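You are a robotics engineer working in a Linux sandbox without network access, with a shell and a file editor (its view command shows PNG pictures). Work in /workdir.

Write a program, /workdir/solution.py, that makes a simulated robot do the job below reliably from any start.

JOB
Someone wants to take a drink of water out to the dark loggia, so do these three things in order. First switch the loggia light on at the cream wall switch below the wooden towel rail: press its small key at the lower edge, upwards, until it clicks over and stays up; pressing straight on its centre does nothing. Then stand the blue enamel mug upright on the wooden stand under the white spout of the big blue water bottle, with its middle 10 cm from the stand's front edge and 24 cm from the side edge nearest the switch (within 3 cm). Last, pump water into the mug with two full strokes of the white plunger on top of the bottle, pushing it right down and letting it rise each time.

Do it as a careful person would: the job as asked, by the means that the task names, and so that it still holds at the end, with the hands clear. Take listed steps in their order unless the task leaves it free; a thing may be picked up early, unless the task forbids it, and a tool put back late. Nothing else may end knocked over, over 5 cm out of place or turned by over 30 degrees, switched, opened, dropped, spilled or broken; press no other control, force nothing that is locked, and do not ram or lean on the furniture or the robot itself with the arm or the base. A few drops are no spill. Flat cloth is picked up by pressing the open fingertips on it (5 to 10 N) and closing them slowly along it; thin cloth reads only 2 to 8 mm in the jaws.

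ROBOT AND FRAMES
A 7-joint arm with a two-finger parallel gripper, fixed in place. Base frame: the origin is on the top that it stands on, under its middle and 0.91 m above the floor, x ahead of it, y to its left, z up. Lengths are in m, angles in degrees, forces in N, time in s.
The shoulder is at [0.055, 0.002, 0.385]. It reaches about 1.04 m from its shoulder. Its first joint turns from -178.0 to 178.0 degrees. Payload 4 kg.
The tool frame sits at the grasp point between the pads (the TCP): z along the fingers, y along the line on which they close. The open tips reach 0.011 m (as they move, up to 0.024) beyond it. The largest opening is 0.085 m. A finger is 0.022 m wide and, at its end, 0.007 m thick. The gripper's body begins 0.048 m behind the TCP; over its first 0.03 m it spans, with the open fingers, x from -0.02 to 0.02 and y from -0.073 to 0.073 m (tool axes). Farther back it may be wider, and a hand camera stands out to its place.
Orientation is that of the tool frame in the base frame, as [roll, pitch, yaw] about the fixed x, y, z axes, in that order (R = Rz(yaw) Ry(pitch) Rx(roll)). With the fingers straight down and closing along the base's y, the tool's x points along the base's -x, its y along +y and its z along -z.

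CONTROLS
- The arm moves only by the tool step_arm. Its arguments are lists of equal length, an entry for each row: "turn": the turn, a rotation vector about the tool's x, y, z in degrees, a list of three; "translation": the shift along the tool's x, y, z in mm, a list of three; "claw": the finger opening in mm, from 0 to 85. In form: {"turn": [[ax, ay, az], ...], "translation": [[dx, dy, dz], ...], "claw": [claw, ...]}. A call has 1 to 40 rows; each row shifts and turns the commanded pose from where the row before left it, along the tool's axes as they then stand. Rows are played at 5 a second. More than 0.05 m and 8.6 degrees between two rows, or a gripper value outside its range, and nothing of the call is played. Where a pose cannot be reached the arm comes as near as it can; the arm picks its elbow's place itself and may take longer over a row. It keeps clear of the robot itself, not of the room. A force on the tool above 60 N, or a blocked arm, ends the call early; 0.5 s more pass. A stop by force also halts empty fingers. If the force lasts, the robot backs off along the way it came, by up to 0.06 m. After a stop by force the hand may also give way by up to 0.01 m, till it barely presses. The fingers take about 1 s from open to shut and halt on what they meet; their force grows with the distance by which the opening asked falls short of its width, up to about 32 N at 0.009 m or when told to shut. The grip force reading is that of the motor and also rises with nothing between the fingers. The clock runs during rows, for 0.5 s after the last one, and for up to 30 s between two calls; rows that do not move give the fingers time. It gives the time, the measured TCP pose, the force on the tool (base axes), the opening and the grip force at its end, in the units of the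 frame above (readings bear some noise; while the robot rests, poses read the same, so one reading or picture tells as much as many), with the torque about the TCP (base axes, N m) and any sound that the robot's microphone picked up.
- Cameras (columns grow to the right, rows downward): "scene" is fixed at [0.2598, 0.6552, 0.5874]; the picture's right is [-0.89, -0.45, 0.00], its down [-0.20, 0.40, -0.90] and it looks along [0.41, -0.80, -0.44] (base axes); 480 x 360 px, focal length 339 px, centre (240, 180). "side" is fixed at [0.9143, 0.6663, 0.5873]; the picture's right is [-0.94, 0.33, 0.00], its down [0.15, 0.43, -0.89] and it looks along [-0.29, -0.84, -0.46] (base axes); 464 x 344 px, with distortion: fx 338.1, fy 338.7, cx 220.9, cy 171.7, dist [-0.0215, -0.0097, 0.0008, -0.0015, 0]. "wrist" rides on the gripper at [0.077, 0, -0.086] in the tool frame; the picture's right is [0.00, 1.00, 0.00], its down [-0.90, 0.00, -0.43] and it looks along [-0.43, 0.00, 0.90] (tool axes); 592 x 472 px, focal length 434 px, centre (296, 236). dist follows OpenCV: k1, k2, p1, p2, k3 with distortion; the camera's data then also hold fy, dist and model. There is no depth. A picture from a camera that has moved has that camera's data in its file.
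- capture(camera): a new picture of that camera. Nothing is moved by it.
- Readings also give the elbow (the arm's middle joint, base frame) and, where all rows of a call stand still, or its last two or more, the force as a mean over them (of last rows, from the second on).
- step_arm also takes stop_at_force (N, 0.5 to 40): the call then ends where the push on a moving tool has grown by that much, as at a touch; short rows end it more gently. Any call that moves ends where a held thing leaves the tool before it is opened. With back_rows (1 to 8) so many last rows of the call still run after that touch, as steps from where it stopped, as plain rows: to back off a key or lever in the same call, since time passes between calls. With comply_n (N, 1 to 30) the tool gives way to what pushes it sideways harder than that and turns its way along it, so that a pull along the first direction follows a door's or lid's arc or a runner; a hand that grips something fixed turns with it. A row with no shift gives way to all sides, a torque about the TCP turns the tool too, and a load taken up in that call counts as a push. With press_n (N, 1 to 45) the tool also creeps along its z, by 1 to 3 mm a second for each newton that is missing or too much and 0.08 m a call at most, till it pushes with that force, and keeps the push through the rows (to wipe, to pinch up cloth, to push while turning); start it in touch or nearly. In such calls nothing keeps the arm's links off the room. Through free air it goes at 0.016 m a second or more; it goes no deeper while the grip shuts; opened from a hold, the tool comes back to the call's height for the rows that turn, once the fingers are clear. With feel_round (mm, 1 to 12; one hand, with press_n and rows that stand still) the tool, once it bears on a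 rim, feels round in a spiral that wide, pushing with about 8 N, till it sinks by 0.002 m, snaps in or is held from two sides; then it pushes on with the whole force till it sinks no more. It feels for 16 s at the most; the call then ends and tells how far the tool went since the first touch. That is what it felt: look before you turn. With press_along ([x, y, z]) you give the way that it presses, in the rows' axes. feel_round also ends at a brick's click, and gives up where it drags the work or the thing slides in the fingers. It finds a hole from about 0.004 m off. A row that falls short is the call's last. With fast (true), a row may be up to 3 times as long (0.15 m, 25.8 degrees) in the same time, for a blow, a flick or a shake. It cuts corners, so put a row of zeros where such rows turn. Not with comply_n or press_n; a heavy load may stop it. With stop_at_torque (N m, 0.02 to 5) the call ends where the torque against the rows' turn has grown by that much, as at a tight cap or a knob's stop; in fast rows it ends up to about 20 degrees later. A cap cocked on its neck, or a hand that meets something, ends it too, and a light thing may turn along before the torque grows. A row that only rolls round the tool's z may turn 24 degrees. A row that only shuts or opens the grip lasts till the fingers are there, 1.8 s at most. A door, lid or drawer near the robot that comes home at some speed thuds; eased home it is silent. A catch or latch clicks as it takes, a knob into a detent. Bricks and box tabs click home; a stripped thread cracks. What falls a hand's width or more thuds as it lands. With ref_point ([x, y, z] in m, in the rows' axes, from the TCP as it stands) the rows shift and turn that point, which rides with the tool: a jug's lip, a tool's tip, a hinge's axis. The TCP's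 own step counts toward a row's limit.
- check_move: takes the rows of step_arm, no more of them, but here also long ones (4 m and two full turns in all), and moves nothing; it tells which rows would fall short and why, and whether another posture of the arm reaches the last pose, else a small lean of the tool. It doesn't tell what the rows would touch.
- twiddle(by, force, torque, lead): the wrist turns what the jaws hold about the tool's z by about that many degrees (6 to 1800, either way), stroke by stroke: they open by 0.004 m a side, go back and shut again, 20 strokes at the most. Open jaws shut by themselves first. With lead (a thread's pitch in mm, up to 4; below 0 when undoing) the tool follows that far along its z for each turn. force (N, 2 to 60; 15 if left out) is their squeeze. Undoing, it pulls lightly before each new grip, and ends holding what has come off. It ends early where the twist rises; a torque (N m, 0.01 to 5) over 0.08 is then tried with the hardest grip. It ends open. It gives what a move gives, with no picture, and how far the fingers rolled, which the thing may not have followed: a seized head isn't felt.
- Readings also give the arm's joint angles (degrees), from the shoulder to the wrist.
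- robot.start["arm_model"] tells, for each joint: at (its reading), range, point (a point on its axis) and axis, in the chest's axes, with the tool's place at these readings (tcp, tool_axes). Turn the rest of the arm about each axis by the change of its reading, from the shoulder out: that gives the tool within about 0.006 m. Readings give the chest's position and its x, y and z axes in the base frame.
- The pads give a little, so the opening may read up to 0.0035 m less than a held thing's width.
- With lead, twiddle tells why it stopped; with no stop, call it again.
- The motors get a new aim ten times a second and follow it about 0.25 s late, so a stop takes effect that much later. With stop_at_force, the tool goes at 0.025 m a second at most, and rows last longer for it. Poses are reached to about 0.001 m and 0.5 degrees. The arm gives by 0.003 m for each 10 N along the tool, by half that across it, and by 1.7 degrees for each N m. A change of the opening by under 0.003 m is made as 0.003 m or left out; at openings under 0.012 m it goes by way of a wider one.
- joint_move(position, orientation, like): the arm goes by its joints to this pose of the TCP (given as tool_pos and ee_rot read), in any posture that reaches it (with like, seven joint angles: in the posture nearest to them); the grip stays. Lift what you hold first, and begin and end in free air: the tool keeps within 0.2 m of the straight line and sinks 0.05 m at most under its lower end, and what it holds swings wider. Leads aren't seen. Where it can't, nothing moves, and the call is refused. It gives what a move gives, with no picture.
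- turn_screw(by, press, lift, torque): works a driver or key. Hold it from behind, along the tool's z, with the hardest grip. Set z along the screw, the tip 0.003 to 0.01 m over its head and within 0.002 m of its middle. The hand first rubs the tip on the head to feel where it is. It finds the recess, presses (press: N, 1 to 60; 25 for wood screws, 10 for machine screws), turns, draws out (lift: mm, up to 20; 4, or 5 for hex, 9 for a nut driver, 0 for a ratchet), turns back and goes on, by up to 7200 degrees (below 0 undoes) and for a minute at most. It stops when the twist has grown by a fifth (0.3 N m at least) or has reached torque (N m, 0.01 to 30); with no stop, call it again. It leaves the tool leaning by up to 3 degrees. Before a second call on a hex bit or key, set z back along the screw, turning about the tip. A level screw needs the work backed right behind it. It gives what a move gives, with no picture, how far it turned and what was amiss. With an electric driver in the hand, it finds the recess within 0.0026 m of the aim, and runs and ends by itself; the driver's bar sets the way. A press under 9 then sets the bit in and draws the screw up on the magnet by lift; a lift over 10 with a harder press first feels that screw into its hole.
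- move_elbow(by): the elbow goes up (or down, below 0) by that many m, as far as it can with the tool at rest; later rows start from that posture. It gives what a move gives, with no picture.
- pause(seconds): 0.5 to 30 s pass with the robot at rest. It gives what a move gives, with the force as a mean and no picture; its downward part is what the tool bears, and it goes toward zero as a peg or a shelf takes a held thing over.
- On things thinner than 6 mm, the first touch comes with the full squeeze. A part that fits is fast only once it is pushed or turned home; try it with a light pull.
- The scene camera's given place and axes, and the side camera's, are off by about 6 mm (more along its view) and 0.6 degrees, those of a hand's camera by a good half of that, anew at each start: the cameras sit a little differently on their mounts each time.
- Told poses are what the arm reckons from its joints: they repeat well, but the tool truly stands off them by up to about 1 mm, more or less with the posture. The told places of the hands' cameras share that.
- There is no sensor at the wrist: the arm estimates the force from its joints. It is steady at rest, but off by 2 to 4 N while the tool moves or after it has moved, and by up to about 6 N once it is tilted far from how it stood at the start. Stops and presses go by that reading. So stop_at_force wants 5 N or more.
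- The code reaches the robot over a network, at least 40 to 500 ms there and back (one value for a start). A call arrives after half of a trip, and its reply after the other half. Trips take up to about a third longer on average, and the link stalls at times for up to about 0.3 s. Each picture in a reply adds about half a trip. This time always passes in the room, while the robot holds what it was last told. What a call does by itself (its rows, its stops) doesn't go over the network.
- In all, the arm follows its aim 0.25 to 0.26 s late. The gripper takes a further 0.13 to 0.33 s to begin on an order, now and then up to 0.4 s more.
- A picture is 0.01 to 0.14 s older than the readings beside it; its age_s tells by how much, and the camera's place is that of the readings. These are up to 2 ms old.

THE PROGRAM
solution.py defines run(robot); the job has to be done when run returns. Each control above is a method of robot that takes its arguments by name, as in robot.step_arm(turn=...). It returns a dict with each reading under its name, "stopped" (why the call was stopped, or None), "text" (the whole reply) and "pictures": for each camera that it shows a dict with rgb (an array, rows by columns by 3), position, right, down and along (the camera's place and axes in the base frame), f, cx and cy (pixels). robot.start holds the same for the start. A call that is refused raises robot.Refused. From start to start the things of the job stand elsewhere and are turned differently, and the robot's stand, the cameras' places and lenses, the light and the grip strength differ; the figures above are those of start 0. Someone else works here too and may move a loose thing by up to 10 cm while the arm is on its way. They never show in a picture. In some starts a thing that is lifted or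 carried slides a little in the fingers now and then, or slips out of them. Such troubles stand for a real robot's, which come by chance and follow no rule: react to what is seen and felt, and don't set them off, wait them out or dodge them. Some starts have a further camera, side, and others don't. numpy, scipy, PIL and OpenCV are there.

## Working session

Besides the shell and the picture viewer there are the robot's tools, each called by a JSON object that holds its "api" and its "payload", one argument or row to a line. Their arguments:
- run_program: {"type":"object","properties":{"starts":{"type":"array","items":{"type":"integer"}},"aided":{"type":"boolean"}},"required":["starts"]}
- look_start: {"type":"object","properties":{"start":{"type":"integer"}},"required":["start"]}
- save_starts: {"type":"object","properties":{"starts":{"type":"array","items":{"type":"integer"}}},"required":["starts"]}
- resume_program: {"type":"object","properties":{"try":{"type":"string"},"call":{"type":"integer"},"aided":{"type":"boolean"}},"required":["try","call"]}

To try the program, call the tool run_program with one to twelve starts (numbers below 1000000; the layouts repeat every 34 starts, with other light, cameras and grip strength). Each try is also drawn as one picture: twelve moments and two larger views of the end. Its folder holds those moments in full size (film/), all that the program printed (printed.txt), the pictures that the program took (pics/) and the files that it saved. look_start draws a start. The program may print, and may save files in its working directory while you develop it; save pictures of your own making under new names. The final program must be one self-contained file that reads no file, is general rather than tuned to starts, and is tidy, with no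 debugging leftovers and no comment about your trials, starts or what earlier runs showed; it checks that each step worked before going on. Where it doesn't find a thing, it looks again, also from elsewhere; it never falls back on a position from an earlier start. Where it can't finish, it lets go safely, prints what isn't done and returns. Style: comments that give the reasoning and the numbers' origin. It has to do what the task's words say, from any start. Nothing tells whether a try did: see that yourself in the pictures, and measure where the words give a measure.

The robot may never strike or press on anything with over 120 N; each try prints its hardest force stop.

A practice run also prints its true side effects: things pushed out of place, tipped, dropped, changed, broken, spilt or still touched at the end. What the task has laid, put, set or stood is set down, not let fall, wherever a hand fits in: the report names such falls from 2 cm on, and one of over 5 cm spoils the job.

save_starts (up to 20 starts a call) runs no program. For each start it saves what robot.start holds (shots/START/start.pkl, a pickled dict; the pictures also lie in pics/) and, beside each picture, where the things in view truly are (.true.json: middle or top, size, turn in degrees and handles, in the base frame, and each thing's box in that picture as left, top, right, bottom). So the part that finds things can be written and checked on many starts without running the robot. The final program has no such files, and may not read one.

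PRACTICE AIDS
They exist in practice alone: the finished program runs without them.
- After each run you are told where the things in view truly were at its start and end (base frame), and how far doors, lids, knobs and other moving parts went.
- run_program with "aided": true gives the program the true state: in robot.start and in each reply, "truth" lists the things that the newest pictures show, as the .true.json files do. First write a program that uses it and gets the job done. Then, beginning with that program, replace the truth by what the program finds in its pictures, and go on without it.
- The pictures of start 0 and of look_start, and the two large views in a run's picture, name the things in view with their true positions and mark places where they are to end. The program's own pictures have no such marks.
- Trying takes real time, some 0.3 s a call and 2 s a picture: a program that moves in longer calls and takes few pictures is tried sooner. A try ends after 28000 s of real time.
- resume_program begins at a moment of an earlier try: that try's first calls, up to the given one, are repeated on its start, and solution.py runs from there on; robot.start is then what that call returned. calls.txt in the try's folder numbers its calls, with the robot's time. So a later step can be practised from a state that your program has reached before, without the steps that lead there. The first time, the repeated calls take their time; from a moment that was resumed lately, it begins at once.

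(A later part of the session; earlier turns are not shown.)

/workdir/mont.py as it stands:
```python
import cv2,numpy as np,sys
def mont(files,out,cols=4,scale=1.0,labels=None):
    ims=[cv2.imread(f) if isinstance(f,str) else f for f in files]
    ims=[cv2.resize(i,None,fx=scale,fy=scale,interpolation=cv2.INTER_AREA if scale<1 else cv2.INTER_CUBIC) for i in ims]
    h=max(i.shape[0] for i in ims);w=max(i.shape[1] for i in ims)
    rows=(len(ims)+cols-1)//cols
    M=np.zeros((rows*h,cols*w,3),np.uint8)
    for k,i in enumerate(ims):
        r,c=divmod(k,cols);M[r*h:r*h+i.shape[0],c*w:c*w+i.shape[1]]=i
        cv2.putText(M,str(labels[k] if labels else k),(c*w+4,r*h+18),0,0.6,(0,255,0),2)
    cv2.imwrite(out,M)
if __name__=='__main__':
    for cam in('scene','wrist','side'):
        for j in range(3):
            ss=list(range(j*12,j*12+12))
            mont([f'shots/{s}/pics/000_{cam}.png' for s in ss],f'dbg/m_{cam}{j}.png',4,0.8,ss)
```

```bash
cd /workdir && python3 - <<'E'
import numpy as np,glob,json
E={3401:(.608,-.13,.6,-.123),6805:(.665,-.064,.65,-.073),13607:(.609,-.117,.6,-.123),20409:(.607,-.114,.6,-.123),34011:(.606,-.11,.6,-.123),68015:(.66,-.118,.65,-.123),102017:(.661,-.113,.65,-.123),204020:(.611,-.114,.6,-.123),340022:(.609,-.108,.6,-.123),510025:(.607,-.062,.6,-.073),680028:(.61,-.11,.6,-.123),850031:(.608,-.064,.6,-.073)}
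print({k:round(1000*np.hypot(v[0]-v[2],v[1]-v[3])) for k,v in E.items()})
from mont import mont
import cv2
ims=[]
for s in E:
    d=f'runs/017_start{s}';C=[l.split() for l in open(d+'/calls.txt')];k=''.join(c[3][0] for c in C);t=[float(c[1]) for c in C]
    P=sorted(glob.glob(d+'/pics/*_wrist.png'));ims.append(cv2.imread(P[-2])[:300,:420])
    runs=[];i=0
    for part in k.split('c'):
        if len(part)>=6: runs.append(np.round(np.diff(t[i-1:i+len(part)]),1).tolist())
        i+=len(part)+1
    print(s,k[17:],runs[0])
mont(ims,'dbg/end.png',4,.8,list(E))
E
python3 replay.py runs/017_start204020 runs/017_start850031 runs/017_start34011 | grep -v pump; cmp main.py solution.py && cmp solution.py runs/017_start850031/solution.py && echo "final file is the tried one"
```

```text
{3401: 11, 6805: 17, 13607: 11, 20409: 11, 34011: 14, 68015: 11, 102017: 15, 204020: 14, 340022: 17, 510025: 13, 680028: 16, 850031: 12}
3401 jscsscscscscsssssssscscssssssssscssssssssscsc [2.1, 1.5, 3.0, 2.9, 1.7, 2.1, 2.8, 3.5]
6805 jscsscscscscsssssssscscssssssssscssssssssscsc [2.2, 1.4, 3.8, 2.6, 1.8, 2.0, 2.6, 4.1]
13607 jscsscscscscsssssssscscsssssssscsssssssscsc [1.9, 1.6, 3.3, 2.7, 1.8, 1.9, 2.6, 4.0]
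20409 jscsscscscscsssssssscscssssssssssscssssssssssscsc [1.9, 1.6, 3.0, 2.3, 1.6, 1.8, 2.5, 3.2]
34011 jscsscscssscsscscscscsssssssscscsssssssscsssssssscsc [2.0, 1.4, 4.2, 2.7, 1.6, 2.0, 2.7, 4.2]
68015 jscsscscscscsssssssscscsssssssscssssssscsc [2.3, 1.9, 3.3, 3.0, 2.1, 2.2, 3.0, 3.8]
102017 jscsscscscscssssssssscscssssssssssscssssssssssscsc [2.0, 1.6, 3.8, 1.4, 1.4, 1.8, 1.8, 2.6, 4.1]
204020 jscsscscssscsscscscscsssssssscscsssssssscsssssssscsc [2.2, 1.7, 3.1, 2.9, 1.7, 2.1, 2.8, 4.1]
340022 jscsscscscscsssssssscscsssssssssscssssssssscsc [1.9, 1.5, 4.0, 2.5, 1.6, 1.7, 2.6, 4.2]
510025 jscsscscscscsssssssscscssssssssscssssssssscsc [1.9, 1.5, 3.0, 2.6, 2.0, 1.8, 2.7, 3.3]
680028 jscsscscscscssssssssscscsssssssscsssssssscsc [2.1, 1.5, 3.8, 1.2, 1.2, 1.7, 1.8, 2.7, 4.1]
850031 jscsscscssscsscscscscsssssssscscssssssssscssssssssscsc [2.3, 1.5, 1.9, 2.7, 1.9, 2.2, 2.7, 3.5]
runs/017_start204020
025 survey [100. 100.  56. 100.] [88.] (array([ 0.486, -0.103, -0.246]), 0) -0.1155
037 survey [100. 100.  62. 100.] [94.] (array([ 0.585, -0.116, -0.246]), 0) -0.0153
060 survey [ 94. 100.  62. 100.] [92.] (array([ 0.608, -0.135, -0.246]), 70) 0.0081
087 survey [100. 100.  56. 100.] [98.] (array([ 0.608, -0.135, -0.246]), 70) 0.0082
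runs/017_start850031
025 survey [100. 100.   0. 100.] [83.] (array([ 0.458, -0.027, -0.24 ]), 0) -0.1159
037 survey [100. 100.  12. 100.] [83.] (array([ 0.547, -0.027, -0.239]), 0) -0.0305
060 survey [100. 100.  19. 100.] [60.] (array([ 0.59 , -0.056, -0.24 ]), 0) 0.0178
089 survey [100. 100.  25. 100.] [69.] (array([ 0.589, -0.056, -0.239]), 0) 0.0172
runs/017_start34011
025 survey [100. 100.  69. 100.] [92.] (array([ 0.486, -0.097, -0.25 ]), 0) -0.1154
036 survey [100. 100.  62. 100.] [88.] (array([ 0.418, -0.096, -0.249]), 0) -0.1824
060 survey [100. 100.  56. 100.] [73.] (array([ 0.613, -0.122, -0.25 ]), 114) 0.0137
086 survey [100. 100.  56. 100.] [88.] (array([ 0.612, -0.122, -0.249]), 114) 0.0137
final file is the tried one
```

View /workdir/dbg/end.png

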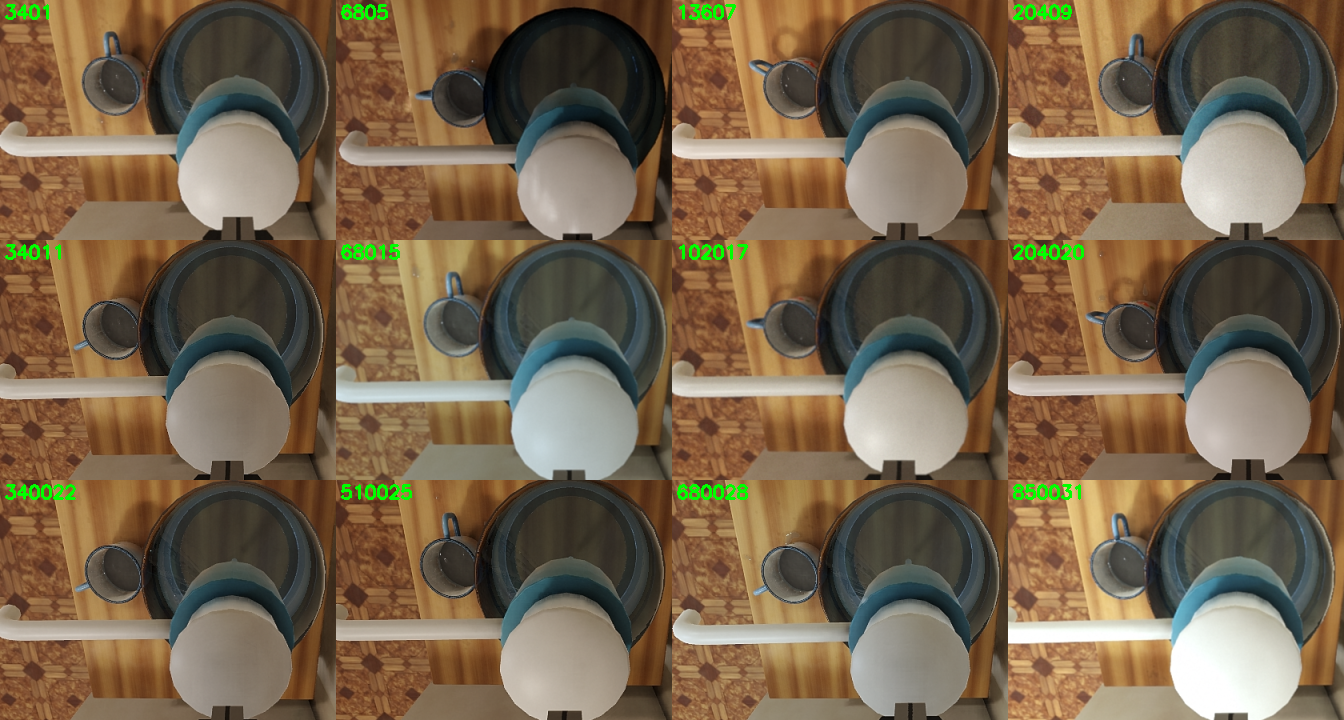

